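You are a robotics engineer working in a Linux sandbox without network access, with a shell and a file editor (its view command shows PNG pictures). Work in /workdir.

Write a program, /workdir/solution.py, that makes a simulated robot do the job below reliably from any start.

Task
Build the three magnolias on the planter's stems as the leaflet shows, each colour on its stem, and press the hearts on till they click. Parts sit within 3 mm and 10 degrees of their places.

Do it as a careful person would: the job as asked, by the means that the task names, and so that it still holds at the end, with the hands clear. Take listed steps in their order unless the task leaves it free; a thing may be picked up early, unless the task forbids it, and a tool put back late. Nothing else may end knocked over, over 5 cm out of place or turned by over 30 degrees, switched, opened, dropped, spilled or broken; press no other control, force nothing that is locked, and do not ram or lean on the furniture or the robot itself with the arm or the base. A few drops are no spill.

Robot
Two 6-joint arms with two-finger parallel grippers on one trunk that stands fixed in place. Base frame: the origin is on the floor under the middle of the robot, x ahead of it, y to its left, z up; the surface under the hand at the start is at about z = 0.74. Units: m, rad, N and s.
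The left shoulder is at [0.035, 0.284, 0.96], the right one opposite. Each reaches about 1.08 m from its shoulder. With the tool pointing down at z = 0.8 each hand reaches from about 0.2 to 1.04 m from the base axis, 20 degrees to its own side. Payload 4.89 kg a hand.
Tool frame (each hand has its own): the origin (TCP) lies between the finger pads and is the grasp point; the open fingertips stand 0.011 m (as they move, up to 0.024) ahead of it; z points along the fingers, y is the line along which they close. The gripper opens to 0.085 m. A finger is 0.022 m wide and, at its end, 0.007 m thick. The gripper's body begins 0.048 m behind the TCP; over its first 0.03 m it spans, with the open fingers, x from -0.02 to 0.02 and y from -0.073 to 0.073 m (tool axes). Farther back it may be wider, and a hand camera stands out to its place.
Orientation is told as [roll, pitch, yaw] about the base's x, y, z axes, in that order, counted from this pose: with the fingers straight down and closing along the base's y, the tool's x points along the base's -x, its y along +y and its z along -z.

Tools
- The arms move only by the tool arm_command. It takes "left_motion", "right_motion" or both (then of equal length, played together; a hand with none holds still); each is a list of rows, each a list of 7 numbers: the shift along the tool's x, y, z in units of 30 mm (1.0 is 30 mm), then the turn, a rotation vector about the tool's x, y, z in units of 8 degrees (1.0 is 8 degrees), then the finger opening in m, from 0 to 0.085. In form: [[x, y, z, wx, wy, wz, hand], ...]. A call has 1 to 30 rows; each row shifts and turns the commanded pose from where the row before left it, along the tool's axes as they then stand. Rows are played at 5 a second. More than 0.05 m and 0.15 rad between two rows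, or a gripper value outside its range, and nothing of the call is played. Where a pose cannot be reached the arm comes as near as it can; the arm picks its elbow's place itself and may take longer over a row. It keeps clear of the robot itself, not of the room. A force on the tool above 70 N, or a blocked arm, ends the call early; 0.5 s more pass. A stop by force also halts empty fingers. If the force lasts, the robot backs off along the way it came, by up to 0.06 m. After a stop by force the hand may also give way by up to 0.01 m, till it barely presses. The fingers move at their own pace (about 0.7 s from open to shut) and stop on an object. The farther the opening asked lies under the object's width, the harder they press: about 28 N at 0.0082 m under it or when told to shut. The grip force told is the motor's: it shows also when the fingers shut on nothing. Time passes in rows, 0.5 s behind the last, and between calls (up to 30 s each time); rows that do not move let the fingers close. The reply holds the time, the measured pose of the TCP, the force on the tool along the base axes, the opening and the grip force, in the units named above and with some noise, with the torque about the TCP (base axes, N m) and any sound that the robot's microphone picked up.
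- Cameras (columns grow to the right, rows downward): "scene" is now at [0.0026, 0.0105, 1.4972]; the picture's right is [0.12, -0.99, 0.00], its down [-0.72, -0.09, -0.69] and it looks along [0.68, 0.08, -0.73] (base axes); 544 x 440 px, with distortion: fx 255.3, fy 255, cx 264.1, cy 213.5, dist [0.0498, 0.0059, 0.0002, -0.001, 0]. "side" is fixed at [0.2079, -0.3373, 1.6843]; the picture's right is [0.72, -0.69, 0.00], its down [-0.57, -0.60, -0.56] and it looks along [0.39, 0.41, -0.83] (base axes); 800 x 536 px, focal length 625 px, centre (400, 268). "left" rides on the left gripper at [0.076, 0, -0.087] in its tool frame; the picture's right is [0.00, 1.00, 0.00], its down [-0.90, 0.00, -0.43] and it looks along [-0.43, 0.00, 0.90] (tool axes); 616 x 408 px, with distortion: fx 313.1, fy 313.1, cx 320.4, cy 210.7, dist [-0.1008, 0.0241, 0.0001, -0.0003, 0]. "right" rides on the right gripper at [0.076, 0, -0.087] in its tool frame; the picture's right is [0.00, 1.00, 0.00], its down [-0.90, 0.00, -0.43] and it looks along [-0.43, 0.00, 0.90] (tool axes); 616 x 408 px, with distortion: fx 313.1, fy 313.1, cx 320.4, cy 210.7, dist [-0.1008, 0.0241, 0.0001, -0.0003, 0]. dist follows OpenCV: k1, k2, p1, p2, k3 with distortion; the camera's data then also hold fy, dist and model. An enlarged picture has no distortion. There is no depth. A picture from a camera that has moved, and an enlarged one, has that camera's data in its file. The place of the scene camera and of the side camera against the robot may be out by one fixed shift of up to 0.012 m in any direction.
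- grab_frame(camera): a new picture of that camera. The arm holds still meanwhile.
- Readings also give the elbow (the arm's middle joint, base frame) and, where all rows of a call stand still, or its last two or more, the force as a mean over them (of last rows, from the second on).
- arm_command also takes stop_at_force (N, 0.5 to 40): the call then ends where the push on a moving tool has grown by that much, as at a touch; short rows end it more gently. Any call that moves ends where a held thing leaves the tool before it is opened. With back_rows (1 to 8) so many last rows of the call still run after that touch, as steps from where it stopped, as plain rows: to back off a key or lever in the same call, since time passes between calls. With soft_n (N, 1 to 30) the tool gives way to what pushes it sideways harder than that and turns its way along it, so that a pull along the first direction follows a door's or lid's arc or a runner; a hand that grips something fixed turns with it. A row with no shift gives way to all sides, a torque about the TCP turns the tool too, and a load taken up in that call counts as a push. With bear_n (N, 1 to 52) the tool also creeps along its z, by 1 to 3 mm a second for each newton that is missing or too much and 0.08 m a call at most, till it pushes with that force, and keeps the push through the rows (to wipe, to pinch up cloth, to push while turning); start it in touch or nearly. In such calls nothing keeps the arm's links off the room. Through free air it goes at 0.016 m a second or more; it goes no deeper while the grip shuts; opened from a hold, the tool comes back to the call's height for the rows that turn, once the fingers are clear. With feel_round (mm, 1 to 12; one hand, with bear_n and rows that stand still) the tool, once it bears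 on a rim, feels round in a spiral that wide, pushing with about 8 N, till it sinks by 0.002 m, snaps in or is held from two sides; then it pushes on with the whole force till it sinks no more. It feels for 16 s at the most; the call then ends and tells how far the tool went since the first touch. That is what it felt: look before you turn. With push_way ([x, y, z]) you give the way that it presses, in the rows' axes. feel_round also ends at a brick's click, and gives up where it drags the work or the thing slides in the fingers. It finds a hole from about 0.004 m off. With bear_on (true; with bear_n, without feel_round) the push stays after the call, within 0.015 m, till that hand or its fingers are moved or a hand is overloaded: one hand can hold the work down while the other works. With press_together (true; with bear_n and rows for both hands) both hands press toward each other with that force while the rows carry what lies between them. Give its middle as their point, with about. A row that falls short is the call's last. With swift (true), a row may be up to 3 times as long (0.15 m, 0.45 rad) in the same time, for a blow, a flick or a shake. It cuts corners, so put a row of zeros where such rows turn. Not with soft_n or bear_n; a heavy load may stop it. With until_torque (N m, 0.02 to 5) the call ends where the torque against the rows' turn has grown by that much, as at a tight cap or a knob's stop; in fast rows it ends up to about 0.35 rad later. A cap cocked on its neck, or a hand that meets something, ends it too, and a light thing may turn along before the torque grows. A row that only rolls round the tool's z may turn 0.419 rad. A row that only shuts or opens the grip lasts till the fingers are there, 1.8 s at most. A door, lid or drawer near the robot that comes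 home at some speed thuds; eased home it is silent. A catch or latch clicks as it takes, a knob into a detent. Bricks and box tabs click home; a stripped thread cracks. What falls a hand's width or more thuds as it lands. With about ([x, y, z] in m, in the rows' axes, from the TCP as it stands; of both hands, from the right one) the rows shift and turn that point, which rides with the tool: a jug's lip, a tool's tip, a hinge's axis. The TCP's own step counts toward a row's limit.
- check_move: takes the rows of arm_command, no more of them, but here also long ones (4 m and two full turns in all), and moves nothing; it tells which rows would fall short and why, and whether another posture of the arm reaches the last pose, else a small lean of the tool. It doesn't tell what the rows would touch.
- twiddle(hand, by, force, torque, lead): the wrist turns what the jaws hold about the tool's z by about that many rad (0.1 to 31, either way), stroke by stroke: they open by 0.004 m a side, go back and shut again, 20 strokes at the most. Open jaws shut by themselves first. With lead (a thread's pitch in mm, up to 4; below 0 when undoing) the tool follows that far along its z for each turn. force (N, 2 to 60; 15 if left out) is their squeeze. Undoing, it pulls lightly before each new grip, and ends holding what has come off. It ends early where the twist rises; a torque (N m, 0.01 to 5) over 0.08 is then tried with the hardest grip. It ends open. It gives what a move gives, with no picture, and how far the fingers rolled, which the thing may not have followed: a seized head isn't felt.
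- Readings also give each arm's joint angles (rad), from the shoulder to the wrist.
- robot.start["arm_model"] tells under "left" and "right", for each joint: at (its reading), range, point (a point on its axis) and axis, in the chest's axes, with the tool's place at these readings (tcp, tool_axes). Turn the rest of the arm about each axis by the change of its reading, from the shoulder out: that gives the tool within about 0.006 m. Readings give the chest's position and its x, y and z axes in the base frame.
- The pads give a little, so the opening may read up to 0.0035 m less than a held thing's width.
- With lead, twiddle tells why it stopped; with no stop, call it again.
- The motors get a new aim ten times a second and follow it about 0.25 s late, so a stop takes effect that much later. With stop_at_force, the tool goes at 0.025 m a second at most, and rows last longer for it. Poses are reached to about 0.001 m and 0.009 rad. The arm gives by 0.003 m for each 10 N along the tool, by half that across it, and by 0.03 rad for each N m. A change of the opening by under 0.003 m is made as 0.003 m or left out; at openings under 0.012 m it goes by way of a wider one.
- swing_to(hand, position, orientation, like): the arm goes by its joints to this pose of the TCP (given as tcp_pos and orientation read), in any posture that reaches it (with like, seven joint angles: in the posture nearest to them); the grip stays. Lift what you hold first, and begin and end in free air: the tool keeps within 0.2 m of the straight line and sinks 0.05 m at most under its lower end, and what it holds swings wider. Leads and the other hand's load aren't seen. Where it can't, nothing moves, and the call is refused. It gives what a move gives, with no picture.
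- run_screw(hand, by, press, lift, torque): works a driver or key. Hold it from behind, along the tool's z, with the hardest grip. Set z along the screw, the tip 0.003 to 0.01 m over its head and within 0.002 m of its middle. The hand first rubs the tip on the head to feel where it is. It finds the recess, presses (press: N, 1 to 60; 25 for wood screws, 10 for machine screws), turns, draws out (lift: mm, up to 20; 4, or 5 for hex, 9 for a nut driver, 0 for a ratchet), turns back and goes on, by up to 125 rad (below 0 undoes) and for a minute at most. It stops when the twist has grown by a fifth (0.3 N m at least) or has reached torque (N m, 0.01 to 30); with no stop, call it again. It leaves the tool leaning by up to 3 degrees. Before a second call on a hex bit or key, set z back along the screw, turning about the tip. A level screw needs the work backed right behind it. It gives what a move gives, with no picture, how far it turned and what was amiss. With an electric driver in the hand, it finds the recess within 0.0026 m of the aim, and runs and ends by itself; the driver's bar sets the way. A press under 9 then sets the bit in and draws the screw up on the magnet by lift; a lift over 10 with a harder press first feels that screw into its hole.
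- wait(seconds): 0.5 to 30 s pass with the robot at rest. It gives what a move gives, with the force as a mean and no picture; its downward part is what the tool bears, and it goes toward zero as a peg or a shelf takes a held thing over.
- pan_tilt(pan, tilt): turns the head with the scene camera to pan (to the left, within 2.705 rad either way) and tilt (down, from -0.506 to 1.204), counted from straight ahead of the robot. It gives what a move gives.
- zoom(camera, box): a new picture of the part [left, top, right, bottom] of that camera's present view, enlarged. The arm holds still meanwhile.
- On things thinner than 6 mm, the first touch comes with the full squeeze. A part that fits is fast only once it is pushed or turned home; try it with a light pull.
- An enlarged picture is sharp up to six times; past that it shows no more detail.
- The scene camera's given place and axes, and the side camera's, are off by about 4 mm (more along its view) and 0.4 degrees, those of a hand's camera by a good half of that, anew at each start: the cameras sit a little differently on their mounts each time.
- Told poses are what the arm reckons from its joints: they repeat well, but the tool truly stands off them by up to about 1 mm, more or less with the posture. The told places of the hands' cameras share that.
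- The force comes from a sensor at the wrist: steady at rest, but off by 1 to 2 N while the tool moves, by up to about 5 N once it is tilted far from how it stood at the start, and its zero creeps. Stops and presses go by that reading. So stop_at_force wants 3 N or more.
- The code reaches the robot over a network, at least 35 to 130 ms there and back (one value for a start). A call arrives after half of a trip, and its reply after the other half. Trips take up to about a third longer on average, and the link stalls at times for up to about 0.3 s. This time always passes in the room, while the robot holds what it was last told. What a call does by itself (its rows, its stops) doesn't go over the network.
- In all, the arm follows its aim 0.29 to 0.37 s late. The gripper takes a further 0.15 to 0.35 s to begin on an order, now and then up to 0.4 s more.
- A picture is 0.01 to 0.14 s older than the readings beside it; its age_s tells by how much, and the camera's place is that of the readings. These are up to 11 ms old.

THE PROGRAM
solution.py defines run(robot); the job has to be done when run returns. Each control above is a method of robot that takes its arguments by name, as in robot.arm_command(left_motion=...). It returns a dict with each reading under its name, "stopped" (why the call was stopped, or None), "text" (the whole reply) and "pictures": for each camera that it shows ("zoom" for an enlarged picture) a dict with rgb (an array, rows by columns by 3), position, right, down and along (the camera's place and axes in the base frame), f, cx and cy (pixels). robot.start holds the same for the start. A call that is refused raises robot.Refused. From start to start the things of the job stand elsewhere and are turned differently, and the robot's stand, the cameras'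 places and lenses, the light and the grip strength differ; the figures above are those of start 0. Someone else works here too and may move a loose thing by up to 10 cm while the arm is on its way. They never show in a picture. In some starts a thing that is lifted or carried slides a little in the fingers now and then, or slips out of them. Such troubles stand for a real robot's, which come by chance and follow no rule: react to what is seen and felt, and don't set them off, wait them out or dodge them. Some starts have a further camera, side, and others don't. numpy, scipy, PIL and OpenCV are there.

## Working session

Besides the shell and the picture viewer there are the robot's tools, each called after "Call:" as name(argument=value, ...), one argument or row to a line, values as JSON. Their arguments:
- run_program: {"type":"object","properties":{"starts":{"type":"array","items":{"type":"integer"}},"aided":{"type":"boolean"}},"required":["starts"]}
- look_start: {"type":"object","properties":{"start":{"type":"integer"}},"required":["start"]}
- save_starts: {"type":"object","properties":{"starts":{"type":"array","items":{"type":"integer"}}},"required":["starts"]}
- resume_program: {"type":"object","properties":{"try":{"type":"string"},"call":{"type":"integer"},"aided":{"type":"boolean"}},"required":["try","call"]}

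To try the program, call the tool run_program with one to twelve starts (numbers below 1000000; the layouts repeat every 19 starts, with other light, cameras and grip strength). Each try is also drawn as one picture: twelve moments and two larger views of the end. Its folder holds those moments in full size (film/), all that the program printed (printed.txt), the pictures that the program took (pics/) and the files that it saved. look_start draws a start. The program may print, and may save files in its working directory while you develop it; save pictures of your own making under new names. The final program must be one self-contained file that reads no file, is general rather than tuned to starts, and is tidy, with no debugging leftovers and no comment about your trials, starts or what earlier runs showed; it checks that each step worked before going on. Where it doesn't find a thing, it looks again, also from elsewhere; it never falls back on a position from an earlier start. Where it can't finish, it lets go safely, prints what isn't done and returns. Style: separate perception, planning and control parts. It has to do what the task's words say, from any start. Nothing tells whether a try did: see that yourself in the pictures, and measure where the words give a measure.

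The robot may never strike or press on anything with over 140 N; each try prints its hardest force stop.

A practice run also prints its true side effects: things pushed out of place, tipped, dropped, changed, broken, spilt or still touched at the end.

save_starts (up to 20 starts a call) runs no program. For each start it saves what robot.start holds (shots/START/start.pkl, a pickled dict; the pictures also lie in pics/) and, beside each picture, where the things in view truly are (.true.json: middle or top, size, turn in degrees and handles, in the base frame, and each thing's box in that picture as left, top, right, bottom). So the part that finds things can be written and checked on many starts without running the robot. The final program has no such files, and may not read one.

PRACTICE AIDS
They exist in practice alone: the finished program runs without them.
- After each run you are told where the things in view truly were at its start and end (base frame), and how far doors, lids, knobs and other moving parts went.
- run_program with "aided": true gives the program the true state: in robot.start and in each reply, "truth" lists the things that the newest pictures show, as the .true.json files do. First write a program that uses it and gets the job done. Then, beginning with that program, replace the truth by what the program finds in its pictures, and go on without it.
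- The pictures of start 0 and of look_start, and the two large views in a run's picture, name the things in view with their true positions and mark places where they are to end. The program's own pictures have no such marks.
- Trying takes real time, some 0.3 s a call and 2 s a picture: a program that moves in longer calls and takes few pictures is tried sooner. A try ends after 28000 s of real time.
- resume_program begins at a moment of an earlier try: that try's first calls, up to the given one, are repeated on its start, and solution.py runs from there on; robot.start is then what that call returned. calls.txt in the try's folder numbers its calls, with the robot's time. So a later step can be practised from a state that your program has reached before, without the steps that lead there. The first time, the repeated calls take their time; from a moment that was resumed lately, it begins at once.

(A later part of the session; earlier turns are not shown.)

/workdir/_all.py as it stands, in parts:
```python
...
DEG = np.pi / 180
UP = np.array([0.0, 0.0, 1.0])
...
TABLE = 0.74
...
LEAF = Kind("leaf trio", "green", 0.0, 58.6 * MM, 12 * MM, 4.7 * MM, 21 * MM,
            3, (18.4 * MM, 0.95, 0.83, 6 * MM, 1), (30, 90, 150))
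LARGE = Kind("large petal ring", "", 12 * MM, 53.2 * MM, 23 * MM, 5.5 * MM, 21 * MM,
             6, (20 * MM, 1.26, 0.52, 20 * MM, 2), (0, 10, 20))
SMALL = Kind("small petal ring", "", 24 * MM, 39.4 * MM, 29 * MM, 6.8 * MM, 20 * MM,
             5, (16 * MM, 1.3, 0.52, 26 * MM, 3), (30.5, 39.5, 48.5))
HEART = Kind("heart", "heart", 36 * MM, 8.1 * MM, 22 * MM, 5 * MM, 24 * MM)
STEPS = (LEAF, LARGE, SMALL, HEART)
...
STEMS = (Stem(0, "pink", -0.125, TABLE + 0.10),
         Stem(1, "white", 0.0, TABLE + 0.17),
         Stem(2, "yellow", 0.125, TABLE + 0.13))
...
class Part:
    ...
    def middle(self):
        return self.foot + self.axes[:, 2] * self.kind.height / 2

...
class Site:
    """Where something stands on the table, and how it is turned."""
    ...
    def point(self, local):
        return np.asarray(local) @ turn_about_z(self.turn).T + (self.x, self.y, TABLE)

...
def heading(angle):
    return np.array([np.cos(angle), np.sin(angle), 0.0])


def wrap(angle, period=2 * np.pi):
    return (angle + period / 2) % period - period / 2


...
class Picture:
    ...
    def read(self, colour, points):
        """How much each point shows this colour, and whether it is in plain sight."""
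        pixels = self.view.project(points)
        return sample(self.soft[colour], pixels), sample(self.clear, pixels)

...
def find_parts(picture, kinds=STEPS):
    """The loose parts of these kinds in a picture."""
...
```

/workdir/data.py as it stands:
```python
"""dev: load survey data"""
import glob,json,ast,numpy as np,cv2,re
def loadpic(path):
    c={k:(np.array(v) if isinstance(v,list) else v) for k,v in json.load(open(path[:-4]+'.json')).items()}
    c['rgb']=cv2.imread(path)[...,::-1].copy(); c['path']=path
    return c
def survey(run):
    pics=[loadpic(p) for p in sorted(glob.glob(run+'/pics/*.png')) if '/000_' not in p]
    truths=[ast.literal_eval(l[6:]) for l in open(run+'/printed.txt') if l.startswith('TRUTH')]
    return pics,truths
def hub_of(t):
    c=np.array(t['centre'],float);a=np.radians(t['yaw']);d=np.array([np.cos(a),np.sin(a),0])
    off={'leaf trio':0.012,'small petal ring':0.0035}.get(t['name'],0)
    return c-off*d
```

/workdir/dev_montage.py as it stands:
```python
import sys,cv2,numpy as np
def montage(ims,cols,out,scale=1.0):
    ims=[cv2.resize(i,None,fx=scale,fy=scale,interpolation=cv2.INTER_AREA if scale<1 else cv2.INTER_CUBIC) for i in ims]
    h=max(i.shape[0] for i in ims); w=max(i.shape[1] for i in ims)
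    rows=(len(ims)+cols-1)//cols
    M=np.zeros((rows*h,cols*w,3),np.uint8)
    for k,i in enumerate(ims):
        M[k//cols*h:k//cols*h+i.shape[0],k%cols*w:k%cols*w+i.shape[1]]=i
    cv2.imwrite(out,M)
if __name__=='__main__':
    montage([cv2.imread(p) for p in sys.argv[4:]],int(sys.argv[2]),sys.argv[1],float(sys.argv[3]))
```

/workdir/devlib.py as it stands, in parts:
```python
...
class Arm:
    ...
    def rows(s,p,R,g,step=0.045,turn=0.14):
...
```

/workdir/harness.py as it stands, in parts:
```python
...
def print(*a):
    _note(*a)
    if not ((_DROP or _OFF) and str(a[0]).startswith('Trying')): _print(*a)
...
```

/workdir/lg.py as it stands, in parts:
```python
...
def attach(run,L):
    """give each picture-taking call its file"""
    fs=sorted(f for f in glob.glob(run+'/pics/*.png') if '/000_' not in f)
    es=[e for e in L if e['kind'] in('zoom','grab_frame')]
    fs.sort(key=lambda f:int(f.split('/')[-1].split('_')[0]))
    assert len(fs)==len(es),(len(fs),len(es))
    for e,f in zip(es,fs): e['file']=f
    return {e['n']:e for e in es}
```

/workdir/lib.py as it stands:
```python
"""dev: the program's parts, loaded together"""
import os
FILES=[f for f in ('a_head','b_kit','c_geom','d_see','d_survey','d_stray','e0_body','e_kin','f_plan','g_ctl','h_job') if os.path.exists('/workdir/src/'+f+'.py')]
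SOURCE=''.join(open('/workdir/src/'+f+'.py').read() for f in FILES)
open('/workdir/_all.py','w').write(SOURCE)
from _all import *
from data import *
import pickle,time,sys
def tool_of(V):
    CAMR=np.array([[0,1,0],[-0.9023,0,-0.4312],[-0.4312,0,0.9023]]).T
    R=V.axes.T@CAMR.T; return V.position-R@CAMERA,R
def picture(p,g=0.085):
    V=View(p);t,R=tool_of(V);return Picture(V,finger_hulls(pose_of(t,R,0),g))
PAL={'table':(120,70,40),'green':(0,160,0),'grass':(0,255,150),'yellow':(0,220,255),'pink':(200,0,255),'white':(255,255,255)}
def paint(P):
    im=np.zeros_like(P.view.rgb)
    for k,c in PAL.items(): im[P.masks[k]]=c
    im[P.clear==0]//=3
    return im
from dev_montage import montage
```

View /workdir/runs/021_start100/film.png

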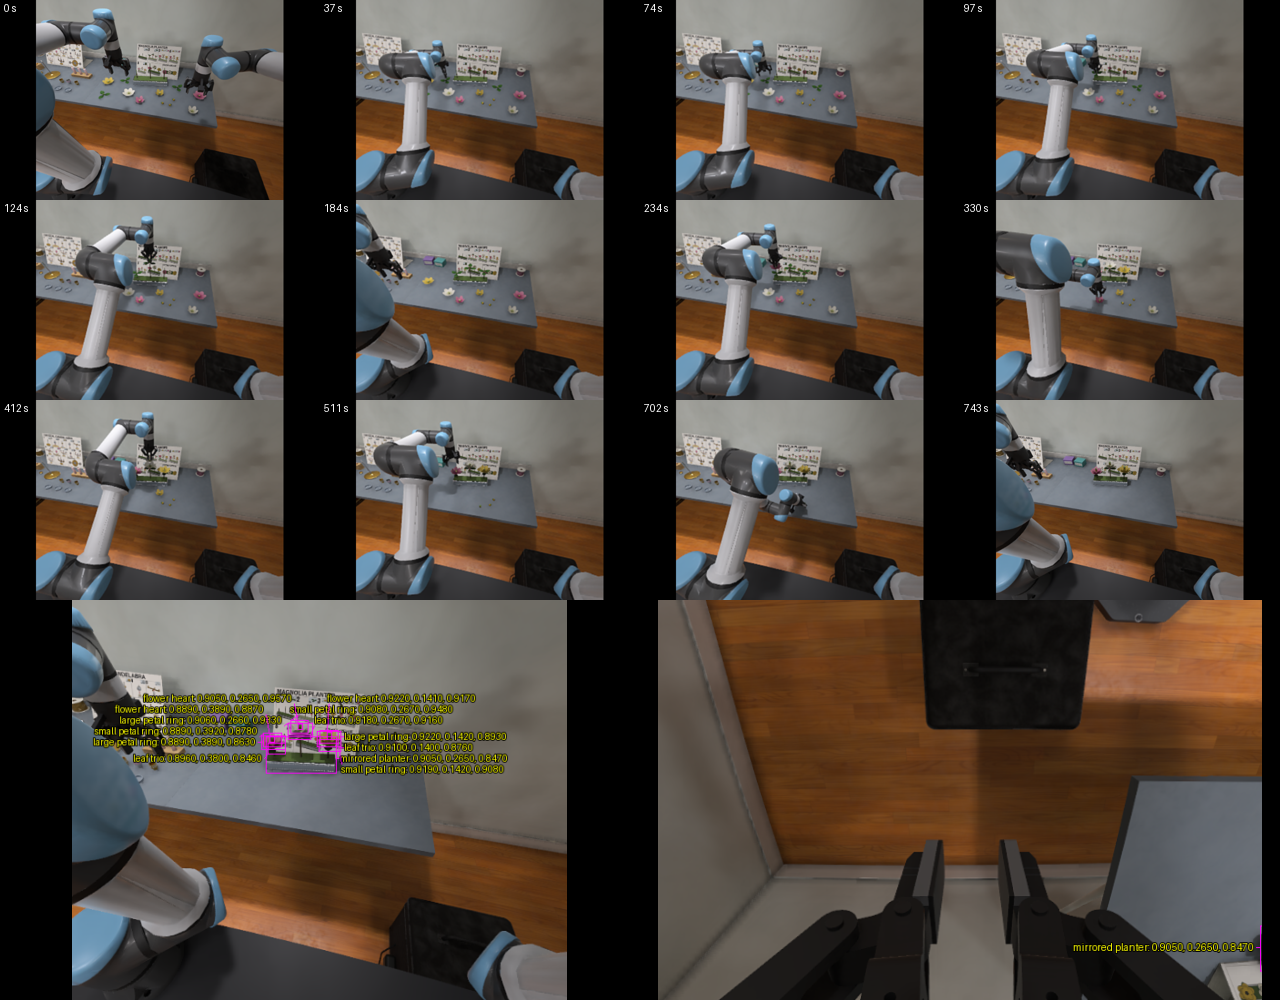

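```bash
cd /workdir; ls runs/021_start100 runs/021_start100/film; head -c 900 runs/021_start100/calls.txt; ls runs/021_start100/pics | head -12
```

```text
runs/021_start100:
calls.txt
film
film.png
pics
printed.txt
solution.py

runs/021_start100/film:
00_0s.png
01_37s.png
02_74s.png
03_97s.png
04_124s.png
05_184s.png
06_234s.png
07_330s.png
08_412s.png
09_511s.png
10_702s.png
11_743s.png
1 2.2 s arm_command
2 3.8 s arm_command
3 3.9 s grab_frame
4 6.4 s arm_command
5 6.5 s grab_frame
6 9.9 s arm_command
7 11.3 s arm_command
8 11.4 s grab_frame
9 13.8 s arm_command
10 13.9 s grab_frame
11 16.5 s arm_command
12 16.6 s grab_frame
13 19.1 s arm_command
14 19.2 s grab_frame
15 36.6 s arm_command
16 36.6 s grab_frame
17 36.8 s zoom
18 38.0 s arm_command
19 38.1 s zoom
20 43.0 s arm_command
21 43.1 s zoom
22 44.8 s arm_command
23 44.9 s zoom
24 48.6 s arm_command
25 52.4 s arm_command
26 52.5 s grab_frame
27 52.7 s zoom
28 54.0 s arm_command
29 54.0 s zoom
30 59.0 s arm_command
31 59.0 s zoom
32 60.5 s arm_command
33 60.6 s zoom
34 66.4 s arm_command
35 69.5 s arm_command
36 69.6 s zoom
37 71.0 s arm_command
38 71.1 s zoom
39 73.8 s arm_command
40 73.9 s grab_frame
41 74.0 s zoom
42 76.0 s arm_command
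43 79.1 s arm_command
44 80.9 s arm_command
45 82.5 s arm_command
46 85.5 s a000_left.json
000_left.png
000_right.json
000_right.png
000_scene.json
000_scene.png
000_side.json
000_side.png
003_right.json
003_right.png
006_right.json
006_right.png
```

```bash
cd /workdir && cat > ju.py <<'EOF'
"""dev: errors from a reported end state. Each line: start: planter x y yaw; then x y z yaw of 9 rings (leaf, large, small) and x y z of 3 hearts"""
from lib import *
for line in sys.stdin:
    if not line.strip(): continue
    name,rest=line.split(':');rows=[list(map(float,r.split())) for r in rest.split(';')]
    site=Site(rows[0][0],rows[0][1],rows[0][2]*DEG);worst=np.zeros(2);used=set()
    for i,r in enumerate(rows[1:]):
        kind=STEPS[i%3] if i<9 else HEART
        p=np.array(r[:3])-(heading(r[3]*DEG)*{LEAF:0.012,SMALL:0.0035}.get(kind,0) if kind.petals else 0)
        seat=lambda st: site.point((st.along,0,st.collar+kind.seat-TABLE))+UP*kind.height/2
        st=STEMS[i//3] if kind in (LARGE,SMALL) else min(STEMS,key=lambda st:np.linalg.norm(seat(st)-p));used.add((kind,st))
        y=abs(wrap(r[3]-rows[0][2]-kind.turns[st.index],360/kind.petals)) if kind.petals else 0
        worst=np.maximum(worst,[np.linalg.norm(seat(st)-p)*1e3,y])
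    print(name,len(used),'worst %.1f mm %.1f deg'%tuple(worst))
EOF
python ju.py <<'EOF'
100: .905 .265 -82; .91 .14 .876 -174; .889 .389 .863 158; .889 .392 .878 92; .918 .267 .916 8; .906 .266 .933 -12; .908 .267 .948 29; .896 .38 .846 -52; .922 .142 .893 118; .919 .142 .908 -177; .889 .389 .887; .922 .141 .917; .905 .265 .957
101: .738 .06 -90; .726 -.065 .876 180; .738 .184 .863 153; .736 .186 .878 154; .751 .06 .916 0; .738 .059 .933 -20; .737 .058 .948 -123; .744 .196 .846 64; .739 -.065 .893 167; .738 -.068 .908 -112; .738 .185 .887; .738 .06 .957; .738 -.065 .917
102: .584 .076 -6; .707 .05 .876 -97; .46 .09 .863 54; .461 .09 .878 24; .458 .078 .846 -96; .584 .076 .933 -57; .585 .075 .948 -38; .593 .069 .916 -37; .708 .062 .893 -46; .707 .065 .908 114; .459 .09 .887; .584 .076 .957; .708 .063 .917
103: .761 .041 -90; .748 -.084 .876 -176; .761 .167 .863 90; .762 .164 .878 -60; .773 .041 .916 0; .761 .041 .933 161; .76 .039 .948 -123; .767 .156 .846 -59; .761 -.084 .893 49; .759 -.085 .908 -114; .761 .041 .957; .761 .166 .887; .761 -.084 .917
104: .797 .204 -90; .784 .08 .876 179; .798 .33 .863 -90; .796 .328 .878 -131; .809 .204 .916 -2; .797 .205 .933 160; .795 .205 .948 165; .803 .319 .846 -60; .796 .08 .893 169; .796 .077 .908 -115; .798 .329 .887; .796 .079 .917; .797 .204 .957
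EOF
cat > miss.py <<'EOF'
"""dev: pictures round each search in an unaided run: miss.py RUN…"""
from lib import *
import glob,re
ims=[]
for name in sys.argv[1:]:
    run=glob.glob('runs/*'+name)[-1];C=[l.split() for l in open(run+'/calls.txt')]
    fs=sorted((f for f in glob.glob(run+'/pics/*.png') if '/000_' not in f),key=lambda f:int(f.split('/')[-1].split('_')[0]))
    pics=[i for i,c in enumerate(C) if c[3] in('grab_frame','zoom')];F=dict(zip(pics,fs))
    s=''.join(c[3][0] for c in C)
    for m in re.finditer(r'(ga{1,2}){3}g',s[15:]):
        i=m.start()+15;g=s.rfind('g',0,i);print(name,'search at call',i+1,C[i][1],'s; last look at',g+1,s[g:i+1])
        for k in (g,i):
            ims.append(cv2.putText(cv2.resize(cv2.imread(F[k]),(616,408)),'%s #%d'%(name,k+1),(5,20),0,0.7,(0,0,255),2))
montage(ims,2,'v/a.png',0.8)
EOF
python miss.py start100 start102
```

```text
100 12 worst 1.6 mm 2.0 deg
101 12 worst 1.4 mm 4.0 deg
102 12 worst 2.2 mm 1.0 deg
103 12 worst 2.3 mm 4.0 deg
104 12 worst 2.2 mm 2.0 deg
start100 search at call 372 666.0 s; last look at 363 gzaaaaaaag
start102 search at call 71 124.7 s; last look at 63 gzaaaaaag
```

View /workdir/v/a.png

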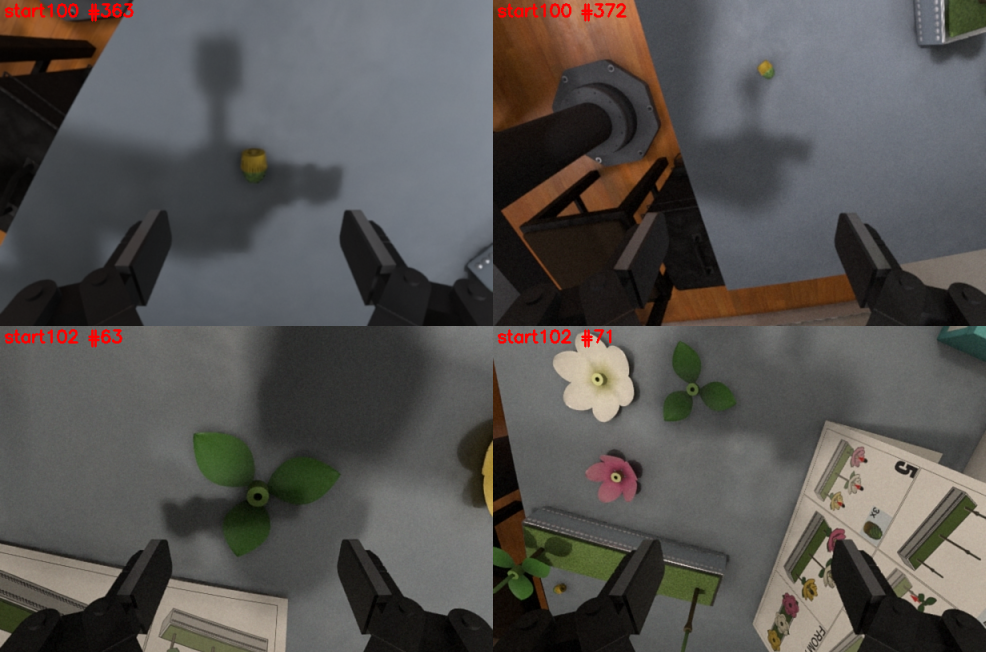

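```bash
cd /workdir && cat >> miss.py <<'EOF'
EOF
python - <<'EOF'
s=open('/workdir/miss.py').read()
s=s.replace("            ims.append(","            print('  ',[(p.kind.name[:5],p.middle[:2].round(3).tolist(),round(p.turn/DEG)) for p in find_parts(picture(loadpic(F[k])))])\n            ims.append(")
open('/workdir/miss.py','w').write(s)
EOF
python miss.py start100 start102
```

```text
start100 search at call 372 666.0 s; last look at 363 gzaaaaaaag
   [('heart', [0.662, 0.04], -44)]
   [('heart', [0.685, 0.099], -61)]
start102 search at call 71 124.7 s; last look at 63 gzaaaaaag
   [('leaf ', [0.748, 0.303], -5)]
   [('leaf ', [0.664, 0.349], 113), ('small', [0.564, 0.209], 30), ('large', [0.542, 0.341], 44)]
```

Call:
run_program(
  starts=[105,106,107,108,109],
)

```text
start 105: the program ran to its end; ended at 706 s after 406 calls; force stops 0; side effects: none; picture: runs/022_start105/film.png
truly, at the start (base frame, m): mirrored planter middle [0.86, 0.21, 0.847], turned -90.0 degrees; leaf trio middle [0.741, 0.643, 0.746], turned -80.0 degrees; large petal ring middle [0.682, -0.257, 0.751], turned 52.0 degrees; small petal ring middle [0.738, 0.245, 0.754], turned -41.0 degrees; leaf trio middle [0.829, -0.08, 0.746], turned -72.0 degrees; large petal ring middle [0.696, 0.448, 0.751], turned 11.0 degrees; small petal ring middle [0.915, -0.202, 0.754], turned -6.0 degrees; leaf trio middle [0.851, 0.453, 0.746], turned -18.0 degrees; large petal ring middle [0.92, 0.607, 0.751], turned 161.0 degrees; small petal ring middle [0.68, -0.055, 0.754], turned -58.0 degrees; flower heart middle [0.611, 0.309, 0.748], turned 46.0 degrees; flower heart middle [0.714, 0.154, 0.748], turned -22.0 degrees; flower heart middle [0.618, 0.233, 0.748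], turned 89.0 degrees
truly, at the end (base frame, m): mirrored planter middle [0.86, 0.21, 0.847], turned -90.0 degrees; leaf trio middle [0.847, 0.085, 0.876], turned 180.0 degrees; large petal ring middle [0.86, 0.334, 0.863], turned 30.0 degrees; small petal ring middle [0.859, 0.333, 0.878], turned -131.0 degrees; leaf trio middle [0.872, 0.21, 0.916], turned 4.0 degrees; large petal ring middle [0.86, 0.209, 0.933], turned -20.0 degrees; small petal ring middle [0.862, 0.21, 0.948], turned 21.0 degrees; leaf trio middle [0.866, 0.324, 0.846], turned -60.0 degrees; large petal ring middle [0.859, 0.085, 0.893], turned 110.0 degrees; small petal ring middle [0.861, 0.083, 0.908], turned -40.0 degrees; flower heart middle [0.86, 0.085, 0.917], turned 180.0 degrees; flower heart middle [0.86, 0.335, 0.887], turned -120.0 degrees; flower heart middle [0.86, 0.21, 0.957], turned -61.0 degrees
Trying again: the left arm was stopped: stopped in row 4 (left hand): the held thing left the tool; the commanded pose is now the measured one.
All three magnolias are built.

start 106: the program ran to its end; ended at 721 s after 401 calls; force stops 0; side effects: none; picture: runs/022_start106/film.png
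truly, at the start (base frame, m): mirrored planter middle [0.658, 0.111, 0.847], turned -81.0 degrees; leaf trio middle [0.592, 0.533, 0.746], turned -57.0 degrees; large petal ring middle [0.53, -0.345, 0.751], turned -153.0 degrees; small petal ring middle [0.506, 0.27, 0.754], turned 89.0 degrees; leaf trio middle [0.719, -0.167, 0.746], turned -51.0 degrees; large petal ring middle [0.518, 0.108, 0.751], turned -1.0 degrees; small petal ring middle [0.73, -0.362, 0.754], turned -133.0 degrees; leaf trio middle [0.704, 0.366, 0.746], turned 1.0 degrees; large petal ring middle [0.785, 0.514, 0.751], turned -30.0 degrees; small petal ring middle [0.516, -0.108, 0.754], turned 108.0 degrees; flower heart middle [0.766, 0.039, 0.748], turned -81.0 degrees; flower heart middle [0.48, -0.199, 0.748], turned -91.0 degrees; flower heart middle [0.438, 0.014, 0.748], turned -34.0 degrees
truly, at the end (base frame, m): mirrored planter middle [0.658, 0.111, 0.847], turned -81.0 degrees; leaf trio middle [0.667, -0.015, 0.876], turned -168.0 degrees; large petal ring middle [0.638, 0.234, 0.863], turned -82.0 degrees; small petal ring middle [0.641, 0.235, 0.878], turned 22.0 degrees; leaf trio middle [0.67, 0.112, 0.916], turned 8.0 degrees; large petal ring middle [0.658, 0.111, 0.933], turned -11.0 degrees; small petal ring middle [0.657, 0.108, 0.948], turned -114.0 degrees; leaf trio middle [0.646, 0.225, 0.846], turned -50.0 degrees; large petal ring middle [0.678, -0.012, 0.893], turned -61.0 degrees; small petal ring middle [0.677, -0.01, 0.908], turned 111.0 degrees; flower heart middle [0.658, 0.111, 0.957], turned 111.0 degrees; flower heart middle [0.678, -0.013, 0.917], turned 8.0 degrees; flower heart middle [0.638, 0.234, 0.887], turned 128.0 degrees; push-on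 candle cup middle [0.59, 0.775, 0.757], turned -90.0 degrees; drip dish middle [0.5, 0.8, 0.746], turned -90.0 degrees; taper candle middle [0.715, 0.748, 0.798], turned -90.0 degrees
Trying again: the leaf trio has left the fingers.
Trying again: the fingers did not get hold of the heart.
All three magnolias are built.

start 107: the program ran to its end; ended at 770 s after 435 calls; force stops 0; side effects: none; picture: runs/022_start107/film.png
truly, at the start (base frame, m): mirrored planter middle [0.767, 0.219, 0.847], turned -91.0 degrees; leaf trio middle [0.563, 0.48, 0.746], turned -80.0 degrees; large petal ring middle [0.573, -0.246, 0.751], turned 45.0 degrees; small petal ring middle [0.653, 0.076, 0.754], turned -106.0 degrees; leaf trio middle [0.76, -0.104, 0.746], turned -26.0 degrees; large petal ring middle [0.558, 0.229, 0.751], turned 83.0 degrees; small petal ring middle [0.838, -0.241, 0.754], turned -145.0 degrees; leaf trio middle [0.889, 0.442, 0.746], turned 11.0 degrees; large petal ring middle [0.791, 0.645, 0.751], turned -73.0 degrees; small petal ring middle [0.535, -0.047, 0.754], turned 176.0 degrees; flower heart middle [0.488, 0.11, 0.748], turned 74.0 degrees; flower heart middle [0.841, 0.316, 0.748], turned -140.0 degrees; flower heart middle [0.597, -0.12, 0.748], turned -143.0 degrees
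truly, at the end (base frame, m): mirrored planter middle [0.767, 0.219, 0.847], turned -91.0 degrees; leaf trio middle [0.753, 0.094, 0.876], turned 178.0 degrees; large petal ring middle [0.769, 0.343, 0.863], turned 149.0 degrees; small petal ring middle [0.77, 0.341, 0.878], turned -62.0 degrees; leaf trio middle [0.779, 0.219, 0.916], turned 3.0 degrees; large petal ring middle [0.767, 0.218, 0.933], turned 100.0 degrees; small petal ring middle [0.766, 0.216, 0.948], turned -123.0 degrees; leaf trio middle [0.775, 0.353, 0.846], turned 59.0 degrees; large petal ring middle [0.764, 0.093, 0.893], turned -132.0 degrees; small petal ring middle [0.762, 0.094, 0.908], turned 175.0 degrees; flower heart middle [0.769, 0.344, 0.887], turned -88.0 degrees; flower heart middle [0.765, 0.094, 0.917], turned 13.0 degrees; flower heart middle [0.767, 0.219, 0.957], turned 29.0 degrees
Trying again: the small petal ring has left the fingers.
All three magnolias are built.

start 108: the program ran to its end; ended at 647 s after 377 calls; force stops 0; side effects: none; picture: runs/022_start108/film.png
truly, at the start (base frame, m): mirrored planter middle [0.726, 0.21, 0.847], turned -95.0 degrees; leaf trio middle [0.574, 0.568, 0.746], turned -123.0 degrees; large petal ring middle [0.531, -0.276, 0.751], turned -29.0 degrees; small petal ring middle [0.53, 0.254, 0.754], turned -72.0 degrees; leaf trio middle [0.83, -0.092, 0.746], turned -44.0 degrees; large petal ring middle [0.543, 0.421, 0.751], turned 1.0 degrees; small petal ring middle [0.804, -0.258, 0.754], turned -174.0 degrees; leaf trio middle [0.768, 0.451, 0.746], turned -11.0 degrees; large petal ring middle [0.733, 0.703, 0.751], turned -6.0 degrees; small petal ring middle [0.591, -0.011,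 0.754], turned -29.0 degrees; flower heart middle [0.814, 0.101, 0.748], turned -124.0 degrees; flower heart middle [0.63, 0.155, 0.748], turned -152.0 degrees; flower heart middle [0.678, -0.187, 0.748], turned 93.0 degrees; magnolia leaflet middle [0.976, 0.279, 0.873], turned -97.0 degrees
truly, at the end (base frame, m): mirrored planter middle [0.726, 0.21, 0.847], turned -95.0 degrees; leaf trio middle [0.704, 0.086, 0.876], turned 173.0 degrees; large petal ring middle [0.736, 0.334, 0.863], turned 85.0 degrees; small petal ring middle [0.738, 0.332, 0.878], turned -64.0 degrees; leaf trio middle [0.738, 0.209, 0.916], turned -5.0 degrees; large petal ring middle [0.726, 0.209, 0.933], turned -25.0 degrees; small petal ring middle [0.724, 0.208, 0.948], turned -126.0 degrees; leaf trio middle [0.741, 0.323, 0.846], turned -65.0 degrees; large petal ring middle [0.716, 0.085, 0.893], turned -77.0 degrees; small petal ring middle [0.718, 0.084, 0.908], turned -47.0 degrees; flower heart middle [0.726, 0.21, 0.957], turned 13.0 degrees; flower heart middle [0.737, 0.334, 0.887], turned 177.0 degrees; flower heart middle [0.716, 0.085, 0.917], turned 24.0 degrees
All three magnolias are built.

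start 109: the program ran to its end; ended at 750 s after 411 calls; force stops 0; side effects: none; picture: runs/022_start109/film.png
truly, at the start (base frame, m): mirrored planter middle [0.887, 0.084, 0.847], turned -94.0 degrees; leaf trio middle [0.715, 0.493, 0.746], turned -119.0 degrees; large petal ring middle [0.699, -0.222, 0.751], turned -64.0 degrees; small petal ring middle [0.757, 0.144, 0.754], turned 30.0 degrees; leaf trio middle [0.917, -0.155, 0.746], turned -17.0 degrees; large petal ring middle [0.771, 0.353, 0.751], turned -12.0 degrees; small petal ring middle [1.018, -0.33, 0.754], turned 139.0 degrees; leaf trio middle [0.948, 0.368, 0.746], turned 17.0 degrees; large petal ring middle [0.91, 0.533, 0.751], turned -41.0 degrees; small petal ring middle [0.719, -0.081, 0.754], turned -144.0 degrees; flower heart middle [0.675, 0.17, 0.748], turned -81.0 degrees; flower heart middle [0.978, 0.205, 0.748], turned -73.0 degrees; flower heart middle [0.8, -0.098, 0.748], turned -9.0 degrees
truly, at the end (base frame, m): mirrored planter middle [0.887, 0.084, 0.847], turned -94.0 degrees; leaf trio middle [0.865, -0.04, 0.876], turned 176.0 degrees; large petal ring middle [0.895, 0.209, 0.863], turned 26.0 degrees; small petal ring middle [0.896, 0.211, 0.878], turned 80.0 degrees; leaf trio middle [0.898, 0.084, 0.916], turned -3.0 degrees; large petal ring middle [0.886, 0.084, 0.933], turned -24.0 degrees; small petal ring middle [0.884, 0.085, 0.948], turned 163.0 degrees; leaf trio middle [0.902, 0.219, 0.846], turned 56.0 degrees; large petal ring middle [0.877, -0.04, 0.893], turned -133.0 degrees; small petal ring middle [0.877, -0.042, 0.908], turned -118.0 degrees; flower heart middle [0.896, 0.209, 0.887], turned 110.0 degrees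; flower heart middle [0.887, 0.084, 0.957], turned 142.0 degrees; flower heart middle [0.878, -0.04, 0.917], turned -170.0 degrees
Trying again: the heart has shifted in the fingers.
All three magnolias are built.
```

```bash
cd /workdir; python ju.py <<'EOF'
105: .86 .21 -90; .847 .085 .876 180; .86 .334 .863 30; .859 .333 .878 -131; .872 .21 .916 4; .86 .209 .933 -20; .862 .21 .948 21; .866 .324 .846 -60; .859 .085 .893 110; .861 .083 .908 -40; .86 .085 .917; .86 .335 .887; .86 .21 .957
106: .658 .111 -81; .667 -.015 .876 -168; .638 .234 .863 -82; .641 .235 .878 22; .67 .112 .916 8; .658 .111 .933 -11; .657 .108 .948 -114; .646 .225 .846 -50; .678 -.012 .893 -61; .677 -.01 .908 111; .658 .111 .957; .678 -.013 .917; .638 .234 .887
107: .767 .219 -91; .753 .094 .876 178; .769 .343 .863 149; .77 .341 .878 -62; .779 .219 .916 3; .767 .218 .933 100; .766 .216 .948 -123; .775 .353 .846 59; .764 .093 .893 -132; .762 .094 .908 175; .769 .344 .887; .765 .094 .917; .767 .219 .957
108: .726 .21 -95; .704 .086 .876 173; .736 .334 .863 85; .738 .332 .878 -64; .738 .209 .916 -5; .726 .209 .933 -25; .724 .208 .948 -126; .741 .323 .846 -65; .716 .085 .893 -77; .718 .084 .908 -47; .726 .21 .957; .737 .334 .887; .716 .085 .917
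109: .887 .084 -94; .865 -.04 .876 176; .895 .209 .863 26; .896 .211 .878 80; .898 .084 .916 -3; .886 .084 .933 -24; .884 .085 .948 163; .902 .219 .846 56; .877 -.04 .893 -133; .877 -.042 .908 -118; .896 .209 .887; .887 .084 .957; .878 -.04 .917
EOF
python miss.py start105 start106 start107 start109
```

```text
105 12 worst 1.9 mm 4.0 deg
106 12 worst 1.2 mm 3.0 deg
107 12 worst 1.4 mm 4.0 deg
108 12 worst 1.3 mm 2.0 deg
109 12 worst 1.9 mm 1.5 deg
start105 search at call 310 528.9 s; last look at 300 gzaaaaaaaag
   [('heart', [0.613, 0.233], 89), ('heart', [0.637, 0.109], 0)]
   [('heart', [0.608, 0.312], 44), ('heart', [0.615, 0.235], 85), ('heart', [0.662, 0.154], 0)]
start106 search at call 61 112.5 s; last look at 52 gzaaaaaaag
   [('leaf ', [0.694, 0.362], 1)]
   [('leaf ', [0.69, 0.364], 3), ('small', [0.504, 0.268], 18), ('large', [0.783, 0.513], 30)]
start106 search at call 309 547.1 s; last look at 301 gzaaaaaag
   [('heart', [0.481, -0.201], -87), ('heart', [0.579, -0.211], -166)]
   [('heart', [0.478, -0.199], -88), ('heart', [0.481, -0.231], -161)]
start107 search at call 242 420.5 s; last look at 231 gzaaaaaaaaag
   [('small', [0.838, -0.238], -1)]
   [('small', [0.712, -0.086], 60), ('small', [0.603, -0.044], 31), ('heart', [0.521, -0.138], -170), ('heart', [0.598, -0.116], -144)]
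start109 search at call 303 542.9 s; last look at 289 gzaaaaaaaaaaaag
   [('heart', [0.669, 0.124], 0)]
   [('heart', [0.675, 0.121], 0), ('heart', [0.686, 0.041], -135)]
```

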